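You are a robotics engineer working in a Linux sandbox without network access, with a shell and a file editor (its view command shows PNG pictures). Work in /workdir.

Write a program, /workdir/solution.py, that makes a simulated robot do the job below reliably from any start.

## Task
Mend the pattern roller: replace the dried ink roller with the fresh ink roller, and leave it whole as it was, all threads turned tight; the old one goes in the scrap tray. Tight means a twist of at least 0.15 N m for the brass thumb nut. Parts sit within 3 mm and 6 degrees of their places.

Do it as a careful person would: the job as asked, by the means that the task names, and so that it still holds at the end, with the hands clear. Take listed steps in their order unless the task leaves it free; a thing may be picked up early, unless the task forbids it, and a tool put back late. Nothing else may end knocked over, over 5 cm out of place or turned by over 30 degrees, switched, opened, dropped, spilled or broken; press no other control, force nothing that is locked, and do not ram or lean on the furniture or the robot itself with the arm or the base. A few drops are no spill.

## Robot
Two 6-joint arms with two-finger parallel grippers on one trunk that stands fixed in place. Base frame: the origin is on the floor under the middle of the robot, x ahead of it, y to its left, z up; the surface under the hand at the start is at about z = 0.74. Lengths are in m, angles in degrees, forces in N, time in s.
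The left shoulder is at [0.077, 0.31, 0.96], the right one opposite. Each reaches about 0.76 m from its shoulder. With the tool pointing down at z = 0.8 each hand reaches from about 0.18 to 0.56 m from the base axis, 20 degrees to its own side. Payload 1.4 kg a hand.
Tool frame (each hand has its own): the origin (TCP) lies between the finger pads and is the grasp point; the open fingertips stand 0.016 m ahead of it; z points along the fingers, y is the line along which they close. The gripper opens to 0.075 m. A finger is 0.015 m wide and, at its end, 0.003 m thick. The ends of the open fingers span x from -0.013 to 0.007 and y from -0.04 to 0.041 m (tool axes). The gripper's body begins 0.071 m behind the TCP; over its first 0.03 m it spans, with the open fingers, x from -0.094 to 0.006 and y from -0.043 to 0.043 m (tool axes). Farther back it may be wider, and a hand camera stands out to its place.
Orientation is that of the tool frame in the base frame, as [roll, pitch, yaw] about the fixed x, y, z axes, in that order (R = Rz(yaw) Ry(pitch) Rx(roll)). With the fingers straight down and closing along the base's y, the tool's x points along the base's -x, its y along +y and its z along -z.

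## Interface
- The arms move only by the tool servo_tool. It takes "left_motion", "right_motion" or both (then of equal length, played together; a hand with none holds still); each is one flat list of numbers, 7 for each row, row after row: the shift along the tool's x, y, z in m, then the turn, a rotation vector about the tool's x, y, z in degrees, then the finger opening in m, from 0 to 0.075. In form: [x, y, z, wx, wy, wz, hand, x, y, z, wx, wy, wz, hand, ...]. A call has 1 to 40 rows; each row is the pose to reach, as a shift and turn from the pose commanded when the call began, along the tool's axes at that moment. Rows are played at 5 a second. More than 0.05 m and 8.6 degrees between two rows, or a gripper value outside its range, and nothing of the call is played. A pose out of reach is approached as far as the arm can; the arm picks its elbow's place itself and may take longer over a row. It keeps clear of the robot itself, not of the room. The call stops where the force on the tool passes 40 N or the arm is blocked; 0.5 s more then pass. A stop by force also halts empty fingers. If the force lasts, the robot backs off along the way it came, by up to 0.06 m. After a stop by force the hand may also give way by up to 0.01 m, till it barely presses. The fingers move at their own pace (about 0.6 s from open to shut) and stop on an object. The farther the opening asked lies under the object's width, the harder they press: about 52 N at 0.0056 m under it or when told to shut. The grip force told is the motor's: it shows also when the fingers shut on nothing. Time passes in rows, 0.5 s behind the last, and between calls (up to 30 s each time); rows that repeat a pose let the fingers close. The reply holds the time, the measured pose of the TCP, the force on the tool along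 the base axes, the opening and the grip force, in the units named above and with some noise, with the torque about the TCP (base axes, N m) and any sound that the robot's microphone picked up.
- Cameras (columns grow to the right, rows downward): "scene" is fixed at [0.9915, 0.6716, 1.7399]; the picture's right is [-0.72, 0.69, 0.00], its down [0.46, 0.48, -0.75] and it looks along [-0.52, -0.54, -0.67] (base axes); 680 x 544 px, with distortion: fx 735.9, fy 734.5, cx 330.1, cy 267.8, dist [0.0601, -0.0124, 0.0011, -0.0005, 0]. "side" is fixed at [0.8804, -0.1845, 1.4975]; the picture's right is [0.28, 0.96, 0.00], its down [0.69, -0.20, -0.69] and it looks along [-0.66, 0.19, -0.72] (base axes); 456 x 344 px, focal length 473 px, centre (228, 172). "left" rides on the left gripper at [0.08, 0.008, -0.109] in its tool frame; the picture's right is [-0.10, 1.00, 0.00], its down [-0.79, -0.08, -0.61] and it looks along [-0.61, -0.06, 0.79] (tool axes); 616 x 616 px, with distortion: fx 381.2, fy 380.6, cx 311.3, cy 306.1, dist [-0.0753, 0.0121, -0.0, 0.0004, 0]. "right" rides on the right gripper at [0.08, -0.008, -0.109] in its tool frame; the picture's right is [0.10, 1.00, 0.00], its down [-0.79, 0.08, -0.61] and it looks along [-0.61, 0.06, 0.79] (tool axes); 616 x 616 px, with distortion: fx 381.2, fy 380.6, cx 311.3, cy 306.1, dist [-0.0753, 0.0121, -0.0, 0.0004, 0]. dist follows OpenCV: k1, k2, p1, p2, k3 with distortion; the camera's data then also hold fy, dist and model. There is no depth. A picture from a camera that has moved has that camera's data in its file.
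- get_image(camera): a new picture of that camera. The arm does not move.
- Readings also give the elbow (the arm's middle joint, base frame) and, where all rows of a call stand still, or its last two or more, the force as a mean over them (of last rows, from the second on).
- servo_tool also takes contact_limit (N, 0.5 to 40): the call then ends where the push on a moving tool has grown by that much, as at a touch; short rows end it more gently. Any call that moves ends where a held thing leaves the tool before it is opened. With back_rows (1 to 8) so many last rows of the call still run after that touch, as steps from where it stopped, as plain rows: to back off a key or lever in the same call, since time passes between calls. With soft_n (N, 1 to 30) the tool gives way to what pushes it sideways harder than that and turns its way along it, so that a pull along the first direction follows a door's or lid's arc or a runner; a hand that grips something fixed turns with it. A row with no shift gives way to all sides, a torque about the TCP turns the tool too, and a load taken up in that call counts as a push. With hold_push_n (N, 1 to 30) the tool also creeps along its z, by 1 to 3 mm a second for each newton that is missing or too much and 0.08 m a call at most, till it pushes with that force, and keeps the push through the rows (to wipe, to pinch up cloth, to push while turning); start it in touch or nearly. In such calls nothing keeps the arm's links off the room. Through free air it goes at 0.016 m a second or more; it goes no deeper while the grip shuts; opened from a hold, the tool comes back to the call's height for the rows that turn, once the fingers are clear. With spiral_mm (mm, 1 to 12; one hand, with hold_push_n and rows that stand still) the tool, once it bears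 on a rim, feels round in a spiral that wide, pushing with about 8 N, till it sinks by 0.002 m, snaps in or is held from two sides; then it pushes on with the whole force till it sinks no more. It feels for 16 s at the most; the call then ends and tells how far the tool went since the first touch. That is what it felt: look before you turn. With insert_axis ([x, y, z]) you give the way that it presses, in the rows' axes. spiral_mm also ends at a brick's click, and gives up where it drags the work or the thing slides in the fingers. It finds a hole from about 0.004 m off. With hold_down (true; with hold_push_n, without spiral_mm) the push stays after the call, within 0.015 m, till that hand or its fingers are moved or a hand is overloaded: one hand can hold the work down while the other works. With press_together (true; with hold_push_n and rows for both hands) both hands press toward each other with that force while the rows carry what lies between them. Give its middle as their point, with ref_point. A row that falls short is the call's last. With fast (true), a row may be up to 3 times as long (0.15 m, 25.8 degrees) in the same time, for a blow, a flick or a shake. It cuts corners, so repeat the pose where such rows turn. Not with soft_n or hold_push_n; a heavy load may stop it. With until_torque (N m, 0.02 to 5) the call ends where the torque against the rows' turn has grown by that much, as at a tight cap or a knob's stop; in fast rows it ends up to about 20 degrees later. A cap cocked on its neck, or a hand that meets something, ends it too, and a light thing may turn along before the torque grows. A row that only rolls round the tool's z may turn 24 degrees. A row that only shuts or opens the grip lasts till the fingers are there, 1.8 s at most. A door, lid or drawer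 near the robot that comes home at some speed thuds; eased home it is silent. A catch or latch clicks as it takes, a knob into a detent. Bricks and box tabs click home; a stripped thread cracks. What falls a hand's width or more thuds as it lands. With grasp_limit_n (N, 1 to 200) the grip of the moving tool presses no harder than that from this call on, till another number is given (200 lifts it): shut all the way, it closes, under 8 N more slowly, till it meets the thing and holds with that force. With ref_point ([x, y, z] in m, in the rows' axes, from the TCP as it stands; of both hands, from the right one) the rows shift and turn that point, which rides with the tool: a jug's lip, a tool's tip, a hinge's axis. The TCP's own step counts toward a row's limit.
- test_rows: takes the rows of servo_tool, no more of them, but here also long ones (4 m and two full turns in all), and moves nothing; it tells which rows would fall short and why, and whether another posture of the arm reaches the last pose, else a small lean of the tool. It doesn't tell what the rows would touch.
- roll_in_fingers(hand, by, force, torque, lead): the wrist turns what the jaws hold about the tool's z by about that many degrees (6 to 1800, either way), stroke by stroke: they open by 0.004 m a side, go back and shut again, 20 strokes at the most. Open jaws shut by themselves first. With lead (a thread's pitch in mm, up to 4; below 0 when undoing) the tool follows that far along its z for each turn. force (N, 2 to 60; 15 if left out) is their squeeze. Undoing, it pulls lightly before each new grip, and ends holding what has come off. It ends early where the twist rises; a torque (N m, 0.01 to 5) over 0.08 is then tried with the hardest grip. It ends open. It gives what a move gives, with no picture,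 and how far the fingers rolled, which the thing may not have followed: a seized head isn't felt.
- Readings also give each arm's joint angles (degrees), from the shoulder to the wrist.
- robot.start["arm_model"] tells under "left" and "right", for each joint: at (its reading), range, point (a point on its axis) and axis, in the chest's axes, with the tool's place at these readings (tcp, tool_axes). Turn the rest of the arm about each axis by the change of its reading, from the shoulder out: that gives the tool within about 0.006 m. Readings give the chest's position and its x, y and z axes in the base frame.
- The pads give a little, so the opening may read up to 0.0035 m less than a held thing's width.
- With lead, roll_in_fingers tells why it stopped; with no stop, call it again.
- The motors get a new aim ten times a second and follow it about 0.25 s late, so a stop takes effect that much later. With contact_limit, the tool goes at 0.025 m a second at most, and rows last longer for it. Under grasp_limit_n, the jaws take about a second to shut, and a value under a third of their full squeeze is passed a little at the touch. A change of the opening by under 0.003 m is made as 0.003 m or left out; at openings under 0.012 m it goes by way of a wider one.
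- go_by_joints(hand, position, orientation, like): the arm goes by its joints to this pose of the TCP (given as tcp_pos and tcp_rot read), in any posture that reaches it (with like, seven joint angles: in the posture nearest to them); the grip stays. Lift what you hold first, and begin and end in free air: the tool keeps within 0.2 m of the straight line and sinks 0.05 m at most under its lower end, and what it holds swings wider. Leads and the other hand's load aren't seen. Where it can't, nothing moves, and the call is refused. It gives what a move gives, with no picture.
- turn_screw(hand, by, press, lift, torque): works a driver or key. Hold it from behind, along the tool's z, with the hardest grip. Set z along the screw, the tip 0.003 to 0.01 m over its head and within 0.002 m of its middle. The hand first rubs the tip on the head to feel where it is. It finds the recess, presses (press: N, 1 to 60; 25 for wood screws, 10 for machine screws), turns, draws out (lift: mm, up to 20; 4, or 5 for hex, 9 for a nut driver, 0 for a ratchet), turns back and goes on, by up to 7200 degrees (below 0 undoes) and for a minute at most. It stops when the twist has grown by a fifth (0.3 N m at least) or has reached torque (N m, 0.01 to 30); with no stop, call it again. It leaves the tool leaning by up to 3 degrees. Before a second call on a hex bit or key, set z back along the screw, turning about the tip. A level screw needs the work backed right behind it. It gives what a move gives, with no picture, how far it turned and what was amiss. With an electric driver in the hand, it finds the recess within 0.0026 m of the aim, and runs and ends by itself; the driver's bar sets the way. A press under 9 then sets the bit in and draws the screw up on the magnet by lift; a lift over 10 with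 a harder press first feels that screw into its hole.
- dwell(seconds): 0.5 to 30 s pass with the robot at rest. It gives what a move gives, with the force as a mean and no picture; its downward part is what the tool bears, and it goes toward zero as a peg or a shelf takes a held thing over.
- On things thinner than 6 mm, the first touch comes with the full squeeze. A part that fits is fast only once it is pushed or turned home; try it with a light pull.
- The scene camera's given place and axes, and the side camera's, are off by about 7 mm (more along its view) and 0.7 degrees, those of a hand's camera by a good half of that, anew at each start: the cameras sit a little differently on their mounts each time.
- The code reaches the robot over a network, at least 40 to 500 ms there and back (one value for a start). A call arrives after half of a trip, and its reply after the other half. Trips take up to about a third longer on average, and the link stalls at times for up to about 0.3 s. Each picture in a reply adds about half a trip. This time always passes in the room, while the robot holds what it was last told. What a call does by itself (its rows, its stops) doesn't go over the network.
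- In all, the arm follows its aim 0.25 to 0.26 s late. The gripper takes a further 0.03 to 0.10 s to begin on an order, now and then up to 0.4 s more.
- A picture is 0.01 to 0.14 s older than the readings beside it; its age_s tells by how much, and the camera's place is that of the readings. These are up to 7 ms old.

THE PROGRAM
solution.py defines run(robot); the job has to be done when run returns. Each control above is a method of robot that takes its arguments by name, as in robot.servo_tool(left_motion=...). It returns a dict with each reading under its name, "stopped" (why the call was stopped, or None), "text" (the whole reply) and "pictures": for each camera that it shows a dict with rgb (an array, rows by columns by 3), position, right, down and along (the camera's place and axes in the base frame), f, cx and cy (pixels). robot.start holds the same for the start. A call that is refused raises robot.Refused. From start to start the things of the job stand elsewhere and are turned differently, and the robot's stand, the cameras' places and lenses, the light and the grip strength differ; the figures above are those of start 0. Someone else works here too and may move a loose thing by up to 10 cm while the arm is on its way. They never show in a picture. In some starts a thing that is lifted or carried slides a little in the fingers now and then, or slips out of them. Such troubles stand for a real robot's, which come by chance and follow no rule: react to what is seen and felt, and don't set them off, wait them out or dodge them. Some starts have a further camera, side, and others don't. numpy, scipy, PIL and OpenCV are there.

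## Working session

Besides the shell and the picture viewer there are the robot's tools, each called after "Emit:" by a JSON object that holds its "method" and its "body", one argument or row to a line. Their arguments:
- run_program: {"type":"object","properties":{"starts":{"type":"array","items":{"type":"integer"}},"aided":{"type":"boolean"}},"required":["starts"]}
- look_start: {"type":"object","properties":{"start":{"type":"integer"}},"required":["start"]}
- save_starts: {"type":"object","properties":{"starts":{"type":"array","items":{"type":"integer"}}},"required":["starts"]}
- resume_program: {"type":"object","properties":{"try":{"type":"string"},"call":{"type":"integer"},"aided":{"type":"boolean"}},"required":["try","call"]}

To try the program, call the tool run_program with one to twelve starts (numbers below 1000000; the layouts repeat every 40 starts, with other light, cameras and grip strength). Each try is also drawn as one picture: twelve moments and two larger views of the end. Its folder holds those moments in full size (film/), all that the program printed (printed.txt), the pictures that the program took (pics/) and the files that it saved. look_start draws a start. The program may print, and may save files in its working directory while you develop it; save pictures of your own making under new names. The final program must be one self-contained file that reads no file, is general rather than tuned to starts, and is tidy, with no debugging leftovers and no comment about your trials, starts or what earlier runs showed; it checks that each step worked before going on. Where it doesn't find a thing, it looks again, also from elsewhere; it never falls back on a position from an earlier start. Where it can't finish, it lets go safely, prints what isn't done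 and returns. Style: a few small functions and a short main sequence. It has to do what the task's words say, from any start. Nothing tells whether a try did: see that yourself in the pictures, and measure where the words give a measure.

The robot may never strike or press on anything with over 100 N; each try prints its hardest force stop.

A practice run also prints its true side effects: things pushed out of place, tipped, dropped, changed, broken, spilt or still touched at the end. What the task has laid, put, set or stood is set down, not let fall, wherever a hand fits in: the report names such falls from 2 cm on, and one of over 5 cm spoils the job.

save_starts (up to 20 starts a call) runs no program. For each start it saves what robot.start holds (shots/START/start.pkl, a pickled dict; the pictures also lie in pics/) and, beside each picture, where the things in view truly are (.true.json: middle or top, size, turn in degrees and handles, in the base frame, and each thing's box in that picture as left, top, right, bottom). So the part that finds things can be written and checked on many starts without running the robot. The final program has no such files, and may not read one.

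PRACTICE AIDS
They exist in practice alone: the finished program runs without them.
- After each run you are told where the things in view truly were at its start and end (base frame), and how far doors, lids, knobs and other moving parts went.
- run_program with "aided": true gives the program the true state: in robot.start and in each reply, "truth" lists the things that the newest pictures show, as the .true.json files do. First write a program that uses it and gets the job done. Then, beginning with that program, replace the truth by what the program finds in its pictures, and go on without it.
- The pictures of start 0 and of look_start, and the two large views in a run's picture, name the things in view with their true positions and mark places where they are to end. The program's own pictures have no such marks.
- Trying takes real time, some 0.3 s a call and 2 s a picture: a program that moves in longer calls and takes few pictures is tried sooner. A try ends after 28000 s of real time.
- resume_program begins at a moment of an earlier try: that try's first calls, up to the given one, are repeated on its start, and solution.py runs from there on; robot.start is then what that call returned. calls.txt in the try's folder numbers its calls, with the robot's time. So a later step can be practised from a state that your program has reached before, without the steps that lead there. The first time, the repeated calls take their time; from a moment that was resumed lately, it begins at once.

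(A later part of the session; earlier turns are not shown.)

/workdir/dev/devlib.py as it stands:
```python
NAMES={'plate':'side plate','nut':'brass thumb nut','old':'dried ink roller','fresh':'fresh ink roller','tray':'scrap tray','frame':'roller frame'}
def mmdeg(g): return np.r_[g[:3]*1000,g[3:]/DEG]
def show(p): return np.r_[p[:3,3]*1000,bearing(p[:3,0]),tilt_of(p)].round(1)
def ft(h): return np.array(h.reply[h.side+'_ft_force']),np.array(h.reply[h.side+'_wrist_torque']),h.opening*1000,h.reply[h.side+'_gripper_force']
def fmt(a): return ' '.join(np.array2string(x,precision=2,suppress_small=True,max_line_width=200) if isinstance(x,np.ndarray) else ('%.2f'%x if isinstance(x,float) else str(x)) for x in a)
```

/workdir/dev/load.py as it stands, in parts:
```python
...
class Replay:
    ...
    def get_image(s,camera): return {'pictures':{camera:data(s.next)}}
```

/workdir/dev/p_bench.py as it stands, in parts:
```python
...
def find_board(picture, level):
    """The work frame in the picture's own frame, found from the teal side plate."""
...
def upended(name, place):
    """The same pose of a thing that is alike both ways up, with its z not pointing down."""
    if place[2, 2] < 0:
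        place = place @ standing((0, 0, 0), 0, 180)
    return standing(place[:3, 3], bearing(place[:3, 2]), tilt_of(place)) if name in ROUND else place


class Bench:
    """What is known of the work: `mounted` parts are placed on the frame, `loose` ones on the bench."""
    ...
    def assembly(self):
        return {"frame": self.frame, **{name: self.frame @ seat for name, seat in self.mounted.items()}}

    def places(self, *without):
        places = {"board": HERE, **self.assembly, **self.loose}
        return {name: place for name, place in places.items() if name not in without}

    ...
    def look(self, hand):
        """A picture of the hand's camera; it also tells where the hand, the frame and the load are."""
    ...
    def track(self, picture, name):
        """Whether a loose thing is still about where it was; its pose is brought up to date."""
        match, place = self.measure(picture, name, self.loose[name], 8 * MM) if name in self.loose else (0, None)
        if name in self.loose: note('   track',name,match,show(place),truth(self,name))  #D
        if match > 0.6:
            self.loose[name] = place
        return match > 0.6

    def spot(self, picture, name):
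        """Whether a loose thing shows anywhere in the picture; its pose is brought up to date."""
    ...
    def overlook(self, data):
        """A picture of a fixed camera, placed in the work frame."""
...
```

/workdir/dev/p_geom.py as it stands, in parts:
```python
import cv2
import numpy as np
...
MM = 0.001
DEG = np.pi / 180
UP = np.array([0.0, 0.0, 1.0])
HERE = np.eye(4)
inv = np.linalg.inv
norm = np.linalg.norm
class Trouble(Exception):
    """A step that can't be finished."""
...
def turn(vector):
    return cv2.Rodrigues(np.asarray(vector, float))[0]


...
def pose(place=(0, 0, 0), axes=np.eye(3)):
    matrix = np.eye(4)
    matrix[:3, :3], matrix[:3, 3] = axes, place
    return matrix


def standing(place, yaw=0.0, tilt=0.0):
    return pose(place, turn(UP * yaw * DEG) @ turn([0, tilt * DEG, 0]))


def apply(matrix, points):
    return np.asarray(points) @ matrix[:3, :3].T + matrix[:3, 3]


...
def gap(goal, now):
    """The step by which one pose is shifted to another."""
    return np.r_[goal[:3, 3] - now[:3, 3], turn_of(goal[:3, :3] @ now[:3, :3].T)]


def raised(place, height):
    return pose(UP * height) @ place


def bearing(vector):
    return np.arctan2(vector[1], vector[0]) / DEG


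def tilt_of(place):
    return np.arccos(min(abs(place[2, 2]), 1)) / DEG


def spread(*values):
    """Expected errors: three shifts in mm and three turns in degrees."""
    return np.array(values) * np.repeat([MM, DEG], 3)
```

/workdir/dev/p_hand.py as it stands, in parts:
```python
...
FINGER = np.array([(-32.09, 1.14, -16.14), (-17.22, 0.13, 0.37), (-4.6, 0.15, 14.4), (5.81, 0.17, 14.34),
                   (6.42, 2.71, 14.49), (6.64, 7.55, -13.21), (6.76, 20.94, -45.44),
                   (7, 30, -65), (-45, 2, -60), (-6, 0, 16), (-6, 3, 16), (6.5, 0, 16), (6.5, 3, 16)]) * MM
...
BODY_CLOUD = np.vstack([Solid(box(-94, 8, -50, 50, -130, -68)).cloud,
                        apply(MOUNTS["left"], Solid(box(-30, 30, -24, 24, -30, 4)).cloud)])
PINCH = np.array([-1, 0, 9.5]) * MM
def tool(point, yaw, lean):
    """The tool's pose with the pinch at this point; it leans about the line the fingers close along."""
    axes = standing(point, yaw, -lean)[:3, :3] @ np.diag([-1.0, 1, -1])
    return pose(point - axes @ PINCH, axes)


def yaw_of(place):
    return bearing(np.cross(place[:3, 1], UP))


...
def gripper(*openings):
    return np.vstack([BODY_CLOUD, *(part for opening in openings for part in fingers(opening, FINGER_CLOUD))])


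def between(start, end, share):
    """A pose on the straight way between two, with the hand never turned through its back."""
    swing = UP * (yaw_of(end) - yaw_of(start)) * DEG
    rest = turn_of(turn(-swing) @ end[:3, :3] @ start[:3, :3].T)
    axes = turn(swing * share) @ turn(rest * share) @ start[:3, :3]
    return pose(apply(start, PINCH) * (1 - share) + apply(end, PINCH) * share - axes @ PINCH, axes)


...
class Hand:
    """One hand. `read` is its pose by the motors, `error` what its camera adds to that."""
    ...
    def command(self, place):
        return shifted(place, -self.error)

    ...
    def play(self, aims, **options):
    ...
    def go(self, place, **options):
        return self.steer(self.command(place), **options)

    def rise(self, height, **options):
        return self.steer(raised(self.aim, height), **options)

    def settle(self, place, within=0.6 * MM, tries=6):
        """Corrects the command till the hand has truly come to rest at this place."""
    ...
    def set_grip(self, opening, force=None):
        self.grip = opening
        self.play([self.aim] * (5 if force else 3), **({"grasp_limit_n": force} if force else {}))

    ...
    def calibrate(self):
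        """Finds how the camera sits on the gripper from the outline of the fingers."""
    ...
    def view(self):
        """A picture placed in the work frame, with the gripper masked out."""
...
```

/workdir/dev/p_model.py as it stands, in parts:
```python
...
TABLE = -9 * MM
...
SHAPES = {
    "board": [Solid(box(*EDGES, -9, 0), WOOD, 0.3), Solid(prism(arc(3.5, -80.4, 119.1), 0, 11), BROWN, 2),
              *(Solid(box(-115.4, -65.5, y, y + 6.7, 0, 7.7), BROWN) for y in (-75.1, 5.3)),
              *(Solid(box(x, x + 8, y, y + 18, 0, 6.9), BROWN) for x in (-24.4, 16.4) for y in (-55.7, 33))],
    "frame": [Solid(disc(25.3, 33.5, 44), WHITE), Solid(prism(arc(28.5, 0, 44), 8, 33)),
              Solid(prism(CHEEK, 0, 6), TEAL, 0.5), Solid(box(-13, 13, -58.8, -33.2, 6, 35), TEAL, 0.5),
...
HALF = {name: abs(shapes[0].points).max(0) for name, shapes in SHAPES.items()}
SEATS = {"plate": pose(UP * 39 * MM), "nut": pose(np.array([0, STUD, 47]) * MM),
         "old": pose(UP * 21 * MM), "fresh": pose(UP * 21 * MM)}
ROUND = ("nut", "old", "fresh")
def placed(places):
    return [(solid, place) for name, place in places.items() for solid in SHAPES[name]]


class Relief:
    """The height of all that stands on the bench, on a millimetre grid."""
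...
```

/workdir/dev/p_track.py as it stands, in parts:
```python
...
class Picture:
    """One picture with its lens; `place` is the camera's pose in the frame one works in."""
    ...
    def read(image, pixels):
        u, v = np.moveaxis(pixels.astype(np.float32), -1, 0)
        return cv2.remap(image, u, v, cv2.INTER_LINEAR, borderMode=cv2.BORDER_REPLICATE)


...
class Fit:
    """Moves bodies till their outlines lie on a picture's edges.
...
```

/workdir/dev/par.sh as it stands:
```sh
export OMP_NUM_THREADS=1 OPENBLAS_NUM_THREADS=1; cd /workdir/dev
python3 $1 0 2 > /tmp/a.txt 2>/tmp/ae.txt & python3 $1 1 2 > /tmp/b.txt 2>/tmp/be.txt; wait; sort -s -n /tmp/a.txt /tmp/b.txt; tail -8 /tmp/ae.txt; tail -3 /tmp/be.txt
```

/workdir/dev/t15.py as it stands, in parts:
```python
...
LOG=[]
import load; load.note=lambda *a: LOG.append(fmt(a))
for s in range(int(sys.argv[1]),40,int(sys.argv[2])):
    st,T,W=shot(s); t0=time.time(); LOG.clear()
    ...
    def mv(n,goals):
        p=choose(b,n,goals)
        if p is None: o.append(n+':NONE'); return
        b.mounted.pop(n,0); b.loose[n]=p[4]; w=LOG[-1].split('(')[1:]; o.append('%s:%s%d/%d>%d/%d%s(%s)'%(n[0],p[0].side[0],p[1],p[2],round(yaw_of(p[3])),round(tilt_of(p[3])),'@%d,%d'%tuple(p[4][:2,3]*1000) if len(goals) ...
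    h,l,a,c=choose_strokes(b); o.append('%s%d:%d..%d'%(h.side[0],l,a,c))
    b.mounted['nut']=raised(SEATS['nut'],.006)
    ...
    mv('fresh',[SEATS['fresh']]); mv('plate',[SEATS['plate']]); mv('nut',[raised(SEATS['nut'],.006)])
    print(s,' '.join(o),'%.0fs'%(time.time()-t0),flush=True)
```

```bash
cd /workdir/dev; cat > p_plan.py <<'EOF'
# ---------------------------------------------------------------- choosing how to take and to put

LEANS = (15, 22, 29, 36)
YAWS = range(-150, 151, 20)
BARS = np.array([-90, -30, 10.7]) * MM
Way = namedtuple("Way", "yaw lean depth last_lean askew")
Plan = namedtuple("Plan", "hand way put goal")


def width_of(name, play=0.0):
    return 2 * (HALF[name][0] + play)


def gripper_round(name):
    return gripper(width_of(name), width_of(name, 6 * MM))


def grasp(name, place, way, relief):
    """The tool's pose round a thing, its tips `depth` under the middle or as low as there is room."""
    if name == "plate":
        take = place @ tool(np.array([0, -2 * MM, 0]), way.yaw, way.lean)
    else:
        square = (bearing(place[:3, 2]) - way.yaw + 90) % 180 - 90
        take = tool(place[:3, 3], way.yaw + square * (tilt_of(place) > 6), way.lean)
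    points = apply(take, gripper_round(name))
    depth = place[2, 3] - points[:, 2].min()
    lift = max(depth - way.depth, 1.2 * MM - relief.over(points, 1))
    return raised(take, lift), depth - lift


def ways_to_take(name, place):
    """Each way with the lean that then sets the thing upright, and the tilt that is left."""
    tilted = name in ROUND and tilt_of(place) > 6
    axis = bearing(place[:3, 2])
    depths = {"plate": (5.5, 1.8), "nut": (3.6,)}.get(name, (7 if tilted else 5,))
    for yaw in (-90, 90) if name == "plate" else (axis, axis % 360 - 180) if tilted else YAWS:
        for lean in (-28, -15, 0, *LEANS) if tilted else LEANS:
            upright = lean + tilted * tilt_of(place) * np.cos((axis - yaw) * DEG)
            upright = (upright + 90) % 180 - 90
            last = np.clip(upright, -28, 36)
            yield from (Way(yaw, lean, depth * MM, last, abs(upright - last))
                        for depth in depths if abs(upright - last) < 34)


def ease(hand, name, place, relief):
    """How much reach and room a hand has to spare at this pose; below 0 where it lacks one."""
    room = relief.room(apply(place, gripper_round(name)))
    spare = hand.spare(raised(place, 15 * MM)) - 2.5 if room else -1
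    return -1 if spare < 0 else min(spare, 10) + room


def carrying(name, hold, put, goal):
    """The tool's pose, turned about as `put`, that brings a held thing to its goal."""
    if name == "plate":
        return goal @ inv(hold)
    axis = upended(name, put @ hold)[:3, 2]
    axes = turn(np.cross(axis, UP) * (axis[2] > 0.98)) @ put[:3, :3]
    return pose(goal[:3, 3] - axes @ hold[:3, 3], axes)


def choose(bench, name, goals):
    """The best plan for moving a thing to the first goal that can be reached; None if there is none."""
    place, relief, takes = bench.places()[name], Relief(bench.places(name)), []
    for way in ways_to_take(name, place):
        take, depth = grasp(name, place, way, relief)
        for hand in bench.hands if depth > 1.5 * MM else ():
            merit = ease(hand, name, take, relief)
            if merit >= 0:
                takes.append((merit - 0.25 * (abs(way.lean - 15) + way.askew) + 2 * depth / MM, hand, way, take))
    for goal in goals:
        plans, known = [], {}
        for merit, hand, way, take in sorted(takes, key=lambda row: -row[0])[:60]:
            for yaw in YAWS if name in ROUND else (way.yaw,):
                put = carrying(name, inv(take) @ place, tool(UP, yaw, way.last_lean), raised(goal, way.askew * MM / 5))
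                key = hand, yaw, way[1:], round(take[2, 3] / MM)
                if key not in known:
                    known[key] = ease(hand, name, put, relief)
                if known[key] >= 0:
                    score = merit + known[key] - 0.02 * abs(yaw_of(put) - yaw_of(take)) - 0.005 * abs(yaw)
                    plans.append((score, Plan(hand, way, put, goal)))
        if plans:
            p=max(plans, key=lambda row: row[0]); note('plan',name,p[1].hand.side,np.array(p[1].way)*[1,1,1000,1,1],'put',yaw_of(p[1].put),tilt_of(p[1].put),show(goal),(round(float(p[0])),))  #D
            return max(plans, key=lambda row: row[0])[1]
    return None


def resting_places(bench, name):
    """Free places on the board for a thing, the handiest first; the plate goes on its two bars."""
    taken = bench.places(name)
    grid = [np.array([x, y, HALF[name][2] / MM]) * MM for x in range(-140, -39, 10) for y in range(-230, 141, 10)]
    if name == "plate":
        spots = [BARS + np.array([x, y, 0]) * MM for x in (0, 8, -8) for y in (0, -10, 10)]
        spots += sorted(grid, key=lambda spot: norm(spot - BARS))
    else:
        spots = sorted(grid, key=lambda spot: norm(spot - SEATS[name][:3, 3]))
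        if "plate" in bench.mounted:
            taken["plate"] = pose(BARS)
    relief, margin = Relief(taken), 6 if name == "plate" else 20
    return [pose(spot) for spot in spots if relief.over(SHAPES[name][0].cloud + spot, margin) > -0.5 * MM][:16]


def choose_strokes(bench):
    """The hand, lean and range of yaws that turn the nut farthest at a stroke."""
    point, relief, options = bench.assembly["nut"][:3, 3] + UP * 8 * MM, Relief(bench.places("nut")), []
    for hand in bench.hands:
        for lean in LEANS:
            yaws = [yaw for yaw in range(-120, 121, 10) if hand.spare(tool(point, yaw, lean)) > 5
                    and relief.room(apply(tool(point, yaw, lean), BODY_CLOUD)) > 5]
            span = min(10 * len(yaws) - 10, 140)
            if span > 30:
                options.append((span - 2 * lean + len(yaws), (hand, lean, np.mean(yaws) + np.array([-span, span]) / 2)))
    if not options:
        raise Trouble("neither hand reaches the thumb nut")
    o=max(options, key=lambda row: row[0])[1]; note('strokes',o[0].side,*o[1:])  #D
    return max(options, key=lambda row: row[0])[1]


def choose_view(bench, point, hands):
    """A hand and its pose from which its camera looks down on this point from well above."""
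    for lean, distance in ((0, 0.27), (15, 0.25), (30, 0.25), (-15, 0.3)):
        views = []
        for hand in hands:
            for yaw in (0, -30, 30, -60, 60):
                place = tool(point, yaw, lean)
                place[:3, 3] += point - apply(place @ hand.mount, np.array([0, -0.4, 0.92]) * distance)
                views.append((min(hand.spare(place), 12) - abs(yaw) / 30, hand, place))
        merit, hand, place = max(views, key=lambda row: row[0])
        if merit > 4:
            return hand, place
    return None, None


EOF
sed -i 's/^import cv2$/from collections import namedtuple\n\nimport cv2/' p_geom.py
cat > p_job.py <<'EOF'
# ---------------------------------------------------------------- moving about and looking

def travel(bench, hand, goal):
    """Takes the hand, and what it holds, to a pose by the lowest safe way; the other hand makes room."""
    for other in bench.hands:
        if other is not hand and norm(gap(other.home, other.place)[:3]) > 0.04:
            cross(bench, other, other.home)
    cross(bench, hand, goal)


def cross(bench, hand, goal):
    relief, points = Relief(bench.places()), gripper(hand.opening, hand.grip)
    if hand.load:
        points = np.vstack([points, apply(hand.hold, SHAPES[hand.load][0].cloud)])
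    heights = [apply(end, PINCH)[2] for end in (hand.place, goal)]
    start, end = raised(hand.place, -heights[0]), raised(goal, -heights[1])
    level = 7 * MM - min(relief.over(apply(between(start, end, share), points), 10) for share in np.linspace(0, 1, 40))
    level, speed = level + 15 * MM * (not hand.load), 0.1 if hand.load else 0.2
    if heights[0] < level:
        hand.go(raised(start, level), speed=speed, rest=0)
    if heights[1] < level:
        hand.go(raised(end, level), speed=speed, rest=2)
    hand.go(goal, speed=speed if heights[1] >= level else 0.06, rest=4)


def begin(bench):
    """Finds the board and makes each hand's camera known."""
    robot = bench.robot
    for attempt in range(3):
        pictures = [robot.get_image(camera=name)["pictures"][name] if attempt else robot.start["pictures"][name]
                    for name in robot.start["pictures"]]
        level = BENCH_TOP - TABLE
        found = [find_board(Picture(data), level) for data in pictures[:4 if attempt else len(bench.cameras)]]
        found = [place for place in found if place is not None]
        if found:
            break
    bench.work = standing([*found[0][:2, 3], level], bearing(found[0][:3, 0]))
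    bench.hands = [Hand(robot, side, bench.work) for side in ("left", "right")]
    for hand in bench.hands:
        meet(bench, hand)


def meet(bench, hand):
    """Shows a hand the board, which tells how far it is from where its motors read."""
    for point in ([-50, 0, 0], [-70, -40, 0], [-70, 40, 0], [-120, 0, 0]):
        place = choose_view(bench, np.array(point) * MM, [hand])[1]
        if place is not None:
            travel(bench, hand, place)
            if hand.calibrate():
                picture = hand.view()
                board = find_board(picture, 0)
                if board is not None:
                    hand.error, hand.checked = gap(inv(board) @ hand.place, hand.read), hand.read
                    picture = bench.look(hand)
                    for name in ("fresh", "tray"):
                        bench.track(picture, name) or bench.spot(picture, name)
                    return
    raise Trouble(f"the {hand.side} hand's camera can't make out the pattern roller")


def survey(bench):
    """Brings the places of the loose things up to date from the fixed cameras, where they have moved."""
    picture = bench.overlook(bench.robot.get_image(camera="scene")["pictures"]["scene"])
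    for name, place in list(bench.loose.items()):
        if bench.track(picture, name) or bench.spot(picture, name):
            if norm(gap(bench.loose[name], place)[:3]) < 10 * MM:
                bench.loose[name] = place


def seek(bench, name):
    """Looks for a thing with the fixed cameras, then from above with the hands."""
    last = bench.loose.pop(name, HERE)[:3, 3]
    for point in (last * [1, 1, 0], *np.array([[-6, 0, 0], [-6, -16, 0], [-6, 16, 0], [-18, -10, 0], [-18, 10, 0],
                                               [6, -10, 0], [6, 10, 0]]) / 100):
        hand, place = choose_view(bench, point, bench.hands)
        if hand:
            travel(bench, hand, place)
            if bench.spot(bench.look(hand), name):
                return
        for camera in bench.cameras:
            if bench.spot(bench.overlook(bench.robot.get_image(camera=camera)["pictures"][camera]), name):
                return
    raise Trouble(f"the {TITLES[name]} is nowhere to be seen")


# ---------------------------------------------------------------- taking and putting

TITLES = {"nut": "thumb nut", "plate": "side plate", "old": "dried roller", "fresh": "fresh roller", "tray": "scrap tray"}
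SQUEEZE = {"nut": 25, "plate": 30, "old": 20, "fresh": 20}
ENTRY = {"nut": 58 * MM, "plate": 56 * MM, "old": 55 * MM, "fresh": 55 * MM}
LOOSE_NUT = raised(SEATS["nut"], 6 * MM)
BENCH_TOP = 0.74


def holds(hand, name):
    return -4.5 * MM < hand.opening - width_of(name) < 3.5 * MM


def approach(bench, name, plan):
    """Brings the open fingers round a thing in steps, looking at each; False if it isn't there."""
    hand = plan.hand
    hand.grip = width_of(name, 7 * MM)
    for step, height in enumerate((40 * MM, 2 * HALF[name][2] + 6 * MM if name != "plate" else 14 * MM, 0)):
        before = bench.places()[name]
        take = raised(grasp(name, before, plan.way, Relief(bench.places(name)))[0], height)
        if not step:
            travel(bench, hand, take)
        elif not hand.go(take, speed=0.025, contact_limit=12):
            hand.rise(30 * MM)
            return False
        picture = bench.look(hand)
        if name in bench.loose and height:
            if not bench.track(picture, name):
                seek(bench, name)
                return False
            after = bench.loose[name]
            if norm(gap(after, before)[:3]) > 12 * MM or abs(tilt_of(after) - tilt_of(before)) > 10:
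                return False
    bench.track(picture, name)
    hand.settle(grasp(name, bench.places()[name], plan.way, Relief(bench.places(name)))[0], 0.9 * MM)
    return True


def pick(bench, name, plan):
    """Takes a thing and lifts it clear; False if that failed."""
    hand = plan.hand
    if not approach(bench, name, plan):
        return False
    hand.set_grip(0, SQUEEZE[name])
    note('gripped',name,*ft(hand))  #D
    if not holds(hand, name):
        release(bench, hand, name)
        return False
    bench.track(bench.look(hand), name)
    place, seated = bench.places()[name], name in bench.mounted
    hand.load, hand.hold = name, inv(hand.place) @ place
    note('hold',name,mmdeg(gap(place,pose(apply(hand.place,PINCH))))[:3])  #D
    bench.mounted.pop(name, None), bench.loose.pop(name, None)
    hand.rise(ENTRY[name] - place[2, 3] + 6 * MM if seated else 10 * MM, speed=0.025)
    return True


def release(bench, hand, name):
    """Opens the fingers and lifts them clear; what they held is taken to lie where it is."""
    if hand.load:
        bench.loose[name], hand.load = upended(name, hand.place @ hand.hold), None
    hand.set_grip(width_of(name, 5 * MM))
    hand.rise(35 * MM, speed=0.05)


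def carry(bench, plan, goal, height):
    """Brings the load over its goal and looks; False if it has slipped out on the way."""
    hand = plan.hand
    travel(bench, hand, raised(carrying(hand.load, hand.hold, plan.put, goal), height))
    note('carried',*ft(hand))  #D
    return holds(hand, hand.load)


def set_down(bench, name, plan):
    hand = plan.hand
    if carry(bench, plan, plan.goal, 25 * MM):
        bench.look(hand)
        put = carrying(name, hand.hold, plan.put, plan.goal)
        hand.go(raised(put, 8 * MM), speed=0.03, rest=1, contact_limit=8)
        hand.go(raised(put, -5 * MM), speed=0.012, rest=2, contact_limit=4)
        note('down',show(hand.place@hand.hold))  #D
    release(bench, hand, name)
    if not bench.track(bench.look(hand), name):
        seek(bench, name)


def slide_on(bench, name, plan):
    """Lowers the load onto its pins."""
    hand, seat = plan.hand, LOOSE_NUT if name == "nut" else SEATS[name]
    over = ENTRY[name] - seat[2, 3]

    def goal(height):
        return raised(carrying(name, hand.hold, plan.put, bench.frame @ seat), height)

    def off():
        return (inv(bench.frame) @ hand.place @ hand.hold)[:3, 3] - seat[:3, 3]

    if carry(bench, plan, bench.frame @ seat, over + 12 * MM):
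        bench.look(hand)
        for attempt in range(6):
            hand.go(goal(over + 4 * MM), speed=0.02)
            bench.look(hand)
            ok = hand.settle(goal(over + 2.5 * MM), 0.4 * MM, 8)
            note('aligned',ok,off()*1000,mmdeg(gap(goal(over),hand.place)),truth(bench,name),truth(bench,'frame'))  #D
            hand.rise(-over - 5 * MM, speed=0.012, contact_limit=6)
            note('lowered',off()*1000,*ft(hand))  #D
            if off()[2] > 1.5 * MM:
                bench.look(hand)
                note('blocked',off()*1000,truth(bench,name),truth(bench,'frame'))  #D
                hand.play([hand.aim] * 5, hold_push_n=8, spiral_mm=3, insert_axis=[float(v) for v in -hand.aim[2, :3]])
                hand.aim = hand.read
                note('spiral',off()*1000,*ft(hand),hand.reply['text'][-400:])  #D
            if off()[2] < 1.5 * MM or not holds(hand, name):
                break
    release(bench, hand, name)
    bench.loose.pop(name)
    bench.mounted[name] = seat
    bench.look(hand)
    note('seated',name,truth(bench,name),truth(bench,'frame'))  #D


def move(bench, name, goals, finish):
    for attempt in range(6):
        if name not in bench.places():
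            seek(bench, name)
        plan = choose(bench, name, goals())
        if plan is None:
            raise Trouble(f"the {TITLES[name]} is out of reach")
        if pick(bench, name, plan):
            return finish(bench, name, plan)
    raise Trouble(f"the {TITLES[name]} could not be taken")


def set_aside(bench, name):
    move(bench, name, lambda: resting_places(bench, name), set_down)


def scrap(bench, name):
    if "tray" not in bench.loose:
        seek(bench, "tray")
    move(bench, name, lambda: [pose(bench.loose["tray"][:3, 3] + UP * 5 * MM)], set_down)


def mount(bench, name):
    if name not in bench.loose:
        seek(bench, name)
    if tilt_of(bench.loose[name]) > 6:
        set_aside(bench, name)
    move(bench, name, lambda: [bench.frame @ (LOOSE_NUT if name == "nut" else SEATS[name])], slide_on)


# ---------------------------------------------------------------- the thumb nut

def nut_height(bench, picture):
    """Measures how far the nut has risen on its stud."""
    place = bench.assembly["nut"]
    fit = Fit(picture, [(placed({"nut": place}), place, spread(0.2, 0.2, 2, 0, 0, 0))], 5)
    if fit.match > 0.5:
        bench.mounted["nut"] = raised(bench.mounted["nut"], (fit.motions[0] @ place - place)[2, 3])
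    note('nut',fit.match,bench.mounted['nut'][2,3]*1000,truth(bench,'nut'),truth(bench,'frame'))  #D
    return bench.mounted["nut"][2, 3] - SEATS["nut"][2, 3]


def round_nut(bench, yaw, lean, height=0.0):
    place = tool(bench.assembly["nut"][:3, 3], yaw, lean)
    tips = apply(place, FINGER)[:, 2].min() - bench.assembly["nut"][2, 3]
    return raised(place, height - tips - 2.8 * MM)


def swing(bench, hand, lean, start, end, step, height=0.0, **options):
    yaws = np.linspace(start, end, 2 + int(abs(end - start) // step))[1:]
    return hand.play([hand.command(round_nut(bench, yaw, lean, height)) for yaw in yaws], **options)


def reach_nut(bench, hand, lean, yaw):
    hand.grip = width_of("nut", 9 * MM)
    travel(bench, hand, round_nut(bench, yaw, lean, 30 * MM))
    bench.look(hand)
    hand.go(round_nut(bench, yaw, lean, 10 * MM), speed=0.04)


def stroke(bench, hand, lean, start, end, squeeze, **options):
    """Turns the nut from one yaw to another and goes back open; False if the turn was cut short."""
    hand.go(round_nut(bench, start, lean), speed=0.025)
    hand.settle(round_nut(bench, start, lean), 1.3 * MM, 3)
    hand.set_grip(0, squeeze)
    before = ft(hand)  #D
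    whole = swing(bench, hand, lean, start, end, 8, **options)
    note('stroke',whole,yaw_of(hand.place),*before,'->',*ft(hand))  #D
    hand.set_grip(width_of("nut", 9 * MM))
    swing(bench, hand, lean, yaw_of(hand.place), start, 16, 1.5 * MM, fast=True)
    hand.play([hand.aim] * 3)
    return whole


def unscrew(bench):
    hand, lean, (low, high) = choose_strokes(bench)
    reach_nut(bench, hand, lean, low)
    heights, count = [], int(np.ceil(400 / (high - low)))
    for _ in range(60):
        heights.append(nut_height(bench, bench.look(hand)))
        if len(heights) > count and heights[-1] > 4 * MM and heights[-1] - heights[-1 - count] < 0.5 * MM:
            return
        stroke(bench, hand, lean, low, high, 25)
    raise Trouble("the thumb nut does not come off")


def tighten(bench):
    hand, lean, (low, high) = choose_strokes(bench)
    reach_nut(bench, hand, lean, high)
    for _ in range(24):
        nut_height(bench, bench.look(hand))
        if not stroke(bench, hand, lean, high, low, 12, until_torque=0.15):
            break
    hand.rise(30 * MM)
    nut_height(bench, bench.look(hand))


# ---------------------------------------------------------------- the job

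def run(robot):
    bench = Bench(robot)
    begin(bench)
    unscrew(bench)
    set_aside(bench, "nut")
    set_aside(bench, "plate")
    scrap(bench, "old")
    mount(bench, "fresh")
    mount(bench, "plate")
    mount(bench, "nut")
    tighten(bench)
    for hand in bench.hands:
        cross(bench, hand, hand.home)
EOF
cat > rec.py <<'EOF'


# ---- development only: records every call
import pickle as _pk, time as _tm
_run=run
NOTES=[]; KEPT=[]
class _Rec:
    def __init__(s,robot): s._r=robot; s.start=robot.start; s.Refused=robot.Refused; s.log=[('start',{},robot.start)]; s.truth=robot.start.get('truth'); s.clock=0
    def __getattr__(s,name):
        f=getattr(s._r,name)
        def call(**kw):
            try: r=f(**kw)
            except s._r.Refused as e: s.log.append((name,kw,e.args)); raise
            s.truth=r.get('truth') or s.truth; s.clock=r.get('clock',s.clock)
            s.log.append((name,kw,{**r,'pictures':{c:{**p,'rgb':None} for c,p in r['pictures'].items()}}))
            for k in r:
                if 'sound' in k or 'hear' in k or 'micro' in k: note('SOUND',k,r[k])
            return r
        return call
_R=[None]
def note(*a): NOTES.append('%3d %3ds '%(len(_R[0].log)-1,_R[0].clock)+fmt(a))
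def truth(b,name):
    T={t['name']:t for t in _R[0].truth or []}; t=T.get(NAMES[name])
    if not t: return ''
    if not hasattr(_R[0],'W') or not isinstance(_R[0].__dict__.get('W'),np.ndarray):
        c=[x for x in _R[0].log[0][2].get('truth',[]) if x['name']=='pattern roller board'][0]['centre']; _R[0].W=np.array([c[0]+.06,c[1]+.051,.749])
    return 'T(%d,%d,%d %d/%d)'%(*np.round((t['centre']-_R[0].W)*1000),t['yaw'],t['tilt'])
def keep(b,h,pic): KEPT.append(dict(call=len(_R[0].log)-1,side=h.side,cam=pic.place,tcp=h.place,read=h.read,mount=h.mount,opening=h.opening,load=h.load,hold=h.hold,frame=b.frame,mounted=dict(b.mounted),loose=dict(b.loose),work=b.work))
def run(robot):
    _R[0]=r=_Rec(robot); r.W=None; t0=_tm.time()
    try: _run(r)
    finally:
        note('real time',_tm.time()-t0)
        open('notes.txt','w').write('\n'.join(NOTES)+'\n')
        r.log[0]=('start',{},{**robot.start,'pictures':{c:{**p,'rgb':None} for c,p in robot.start['pictures'].items()}})
        _pk.dump(r.log,open('log.pkl','wb')); _pk.dump(KEPT,open('kept.pkl','wb'))
EOF
cat > mk.sh <<'EOF'
cd /workdir/dev; cat p_geom.py p_track.py p_model.py p_hand.py p_bench.py p_plan.py p_job.py $1 devlib.py rec.py > ../solution.py; cd ..; python3 -c "import solution"
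EOF
./mk.sh; python3 - <<'EOF'
s=open('/workdir/dev/t15.py').read()
a=s.index("        b.mounted.pop"); b=s.index("    h,l,a,c")
s=s[:a]+"        b.mounted.pop(n,0); b.loose[n]=p.goal; o.append('%s:%s%d/%d>%d/%d%s%s'%(n[0],p.hand.side[0],p.way.yaw,p.way.lean,round(yaw_of(p.put)),round(tilt_of(p.put)),'@%d,%d,%d'%tuple(p.goal[:3,3]*1000) if len(goals)>1 else '',LOG[-1].split()[-1]))\n"+s[b:]
s=s.replace("h,l,a,c=choose","h,l,(a,c)=choose").replace("for s in range(int(sys.argv[1]),40,int(sys.argv[2])):","for s in [0,1,8,13,15,18,29,30,35,36][int(sys.argv[1])::2]:").replace("    print(s,","    o.append(str([choose_view(b,np.array([-.05,0,0]),[h])[0] is not None for h in b.hands]))\n    print(s,")
open('/workdir/dev/t15.py','w').write(s)
EOF
/workdir/dev/par.sh t15.py; python3 -c "
import pickle; print(list(pickle.load(open('/workdir/shots/0/start.pkl','rb'))['pictures']))"
```

```text
0 r15:-45..95 n:r-10/15>-10/15@-50,-110,5(43,) p:l-90/15>-90/15@-90,-30,10(40,) o:r90/22>90/22(44,) f:l-90/15>-90/15(46,) p:l-90/15>-90/15(40,) n:r-10/15>-10/15(43,) [True, True] 9s
1 l29:-100..30 n:l-10/29>-10/29@-50,-110,5(40,) p:l-90/22>-90/22@-90,-30,10(38,) o:l-90/36>-70/36(40,) f:l-90/22>-90/22(44,) p:l-90/22>-90/22(38,) n:l-10/29>-10/29(40,) [True, True] 8s
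8 l15:-95..45 n:l-10/15>-10/15@-50,-110,5(43,) p:l-90/15>-90/15@-140,-30,3(39,) o:l-90/15>-90/15(46,) f:l-90/15>-90/15(46,) p:l-90/15>-90/15(39,) n:l-10/15>-10/15(43,) [True, True] 9s
13 l15:-100..40 n:l-10/15>-10/15@-50,-110,5(43,) p:l-90/15>-90/15@-98,-30,10(34,) o:l-90/29>-90/29(42,) f:l10/15>-90/15(44,) p:l-90/15>-90/15(40,) n:l-10/15>-10/15(43,) [True, True] 10s
15 l15:-100..40 n:l-10/15>-10/15@-50,-110,5(43,) p:l-90/15>-90/15@-90,-30,10(40,) o:l-90/29>-90/29(42,) f:l6/29>50/28@-60,70,12(30,) f:l-90/15>-90/15(46,) p:l-90/15>-90/15(40,) n:l-10/15>-10/15(43,) [True, True] 9s
18 l15:-100..40 n:l-10/15>-10/15@-50,-110,5(43,) p:l-90/15>-90/15@-90,-30,10(40,) o:l-90/15>-90/15(46,) f:l-109/15>-110/31@-40,110,12(49,) f:l-90/15>-90/15(46,) p:l-90/15>-90/15(40,) n:l-10/15>-10/15(43,) [True, True] 11s
29 l15:-90..50 n:l-10/15>-10/15@-50,-110,5(43,) p:l-90/15>-90/15@-140,-30,3(39,) o:l-90/15>-90/15(46,) f:l-90/15>-90/15(46,) p:l-90/15>-90/15(39,) n:l-10/15>-10/15(43,) [True, True] 8s
30 l15:-100..40 n:l-10/15>-10/15@-50,-110,5(43,) p:l-90/15>-90/15@-140,-30,3(39,) o:l-90/29>-90/29(42,) f:l-90/15>-90/15(46,) p:l-90/15>-90/15(39,) n:l-10/15>-10/15(43,) [True, True] 8s
35 l29:-100..30 n:l-10/29>-10/29@-50,-110,5(40,) p:l-90/22>-90/22@-90,-30,10(38,) o:l-90/36>-70/36(40,) f:l10/15>10/39@-60,70,12(49,) f:l-90/22>-90/22(44,) p:l-90/22>-90/22(38,) n:l-10/29>-10/29(40,) [True, True] 10s
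36 l29:-100..30 n:l-10/29>-10/29@-50,-110,5(40,) p:r90/36>90/36@-98,-30,10(24,) o:l-90/36>-70/36(40,) f:l-10/22>-90/22(42,) p:l-90/22>-90/22(38,) n:l-10/29>-10/29(40,) [True, True] 10s
['scene', 'right', 'left', 'side']
```

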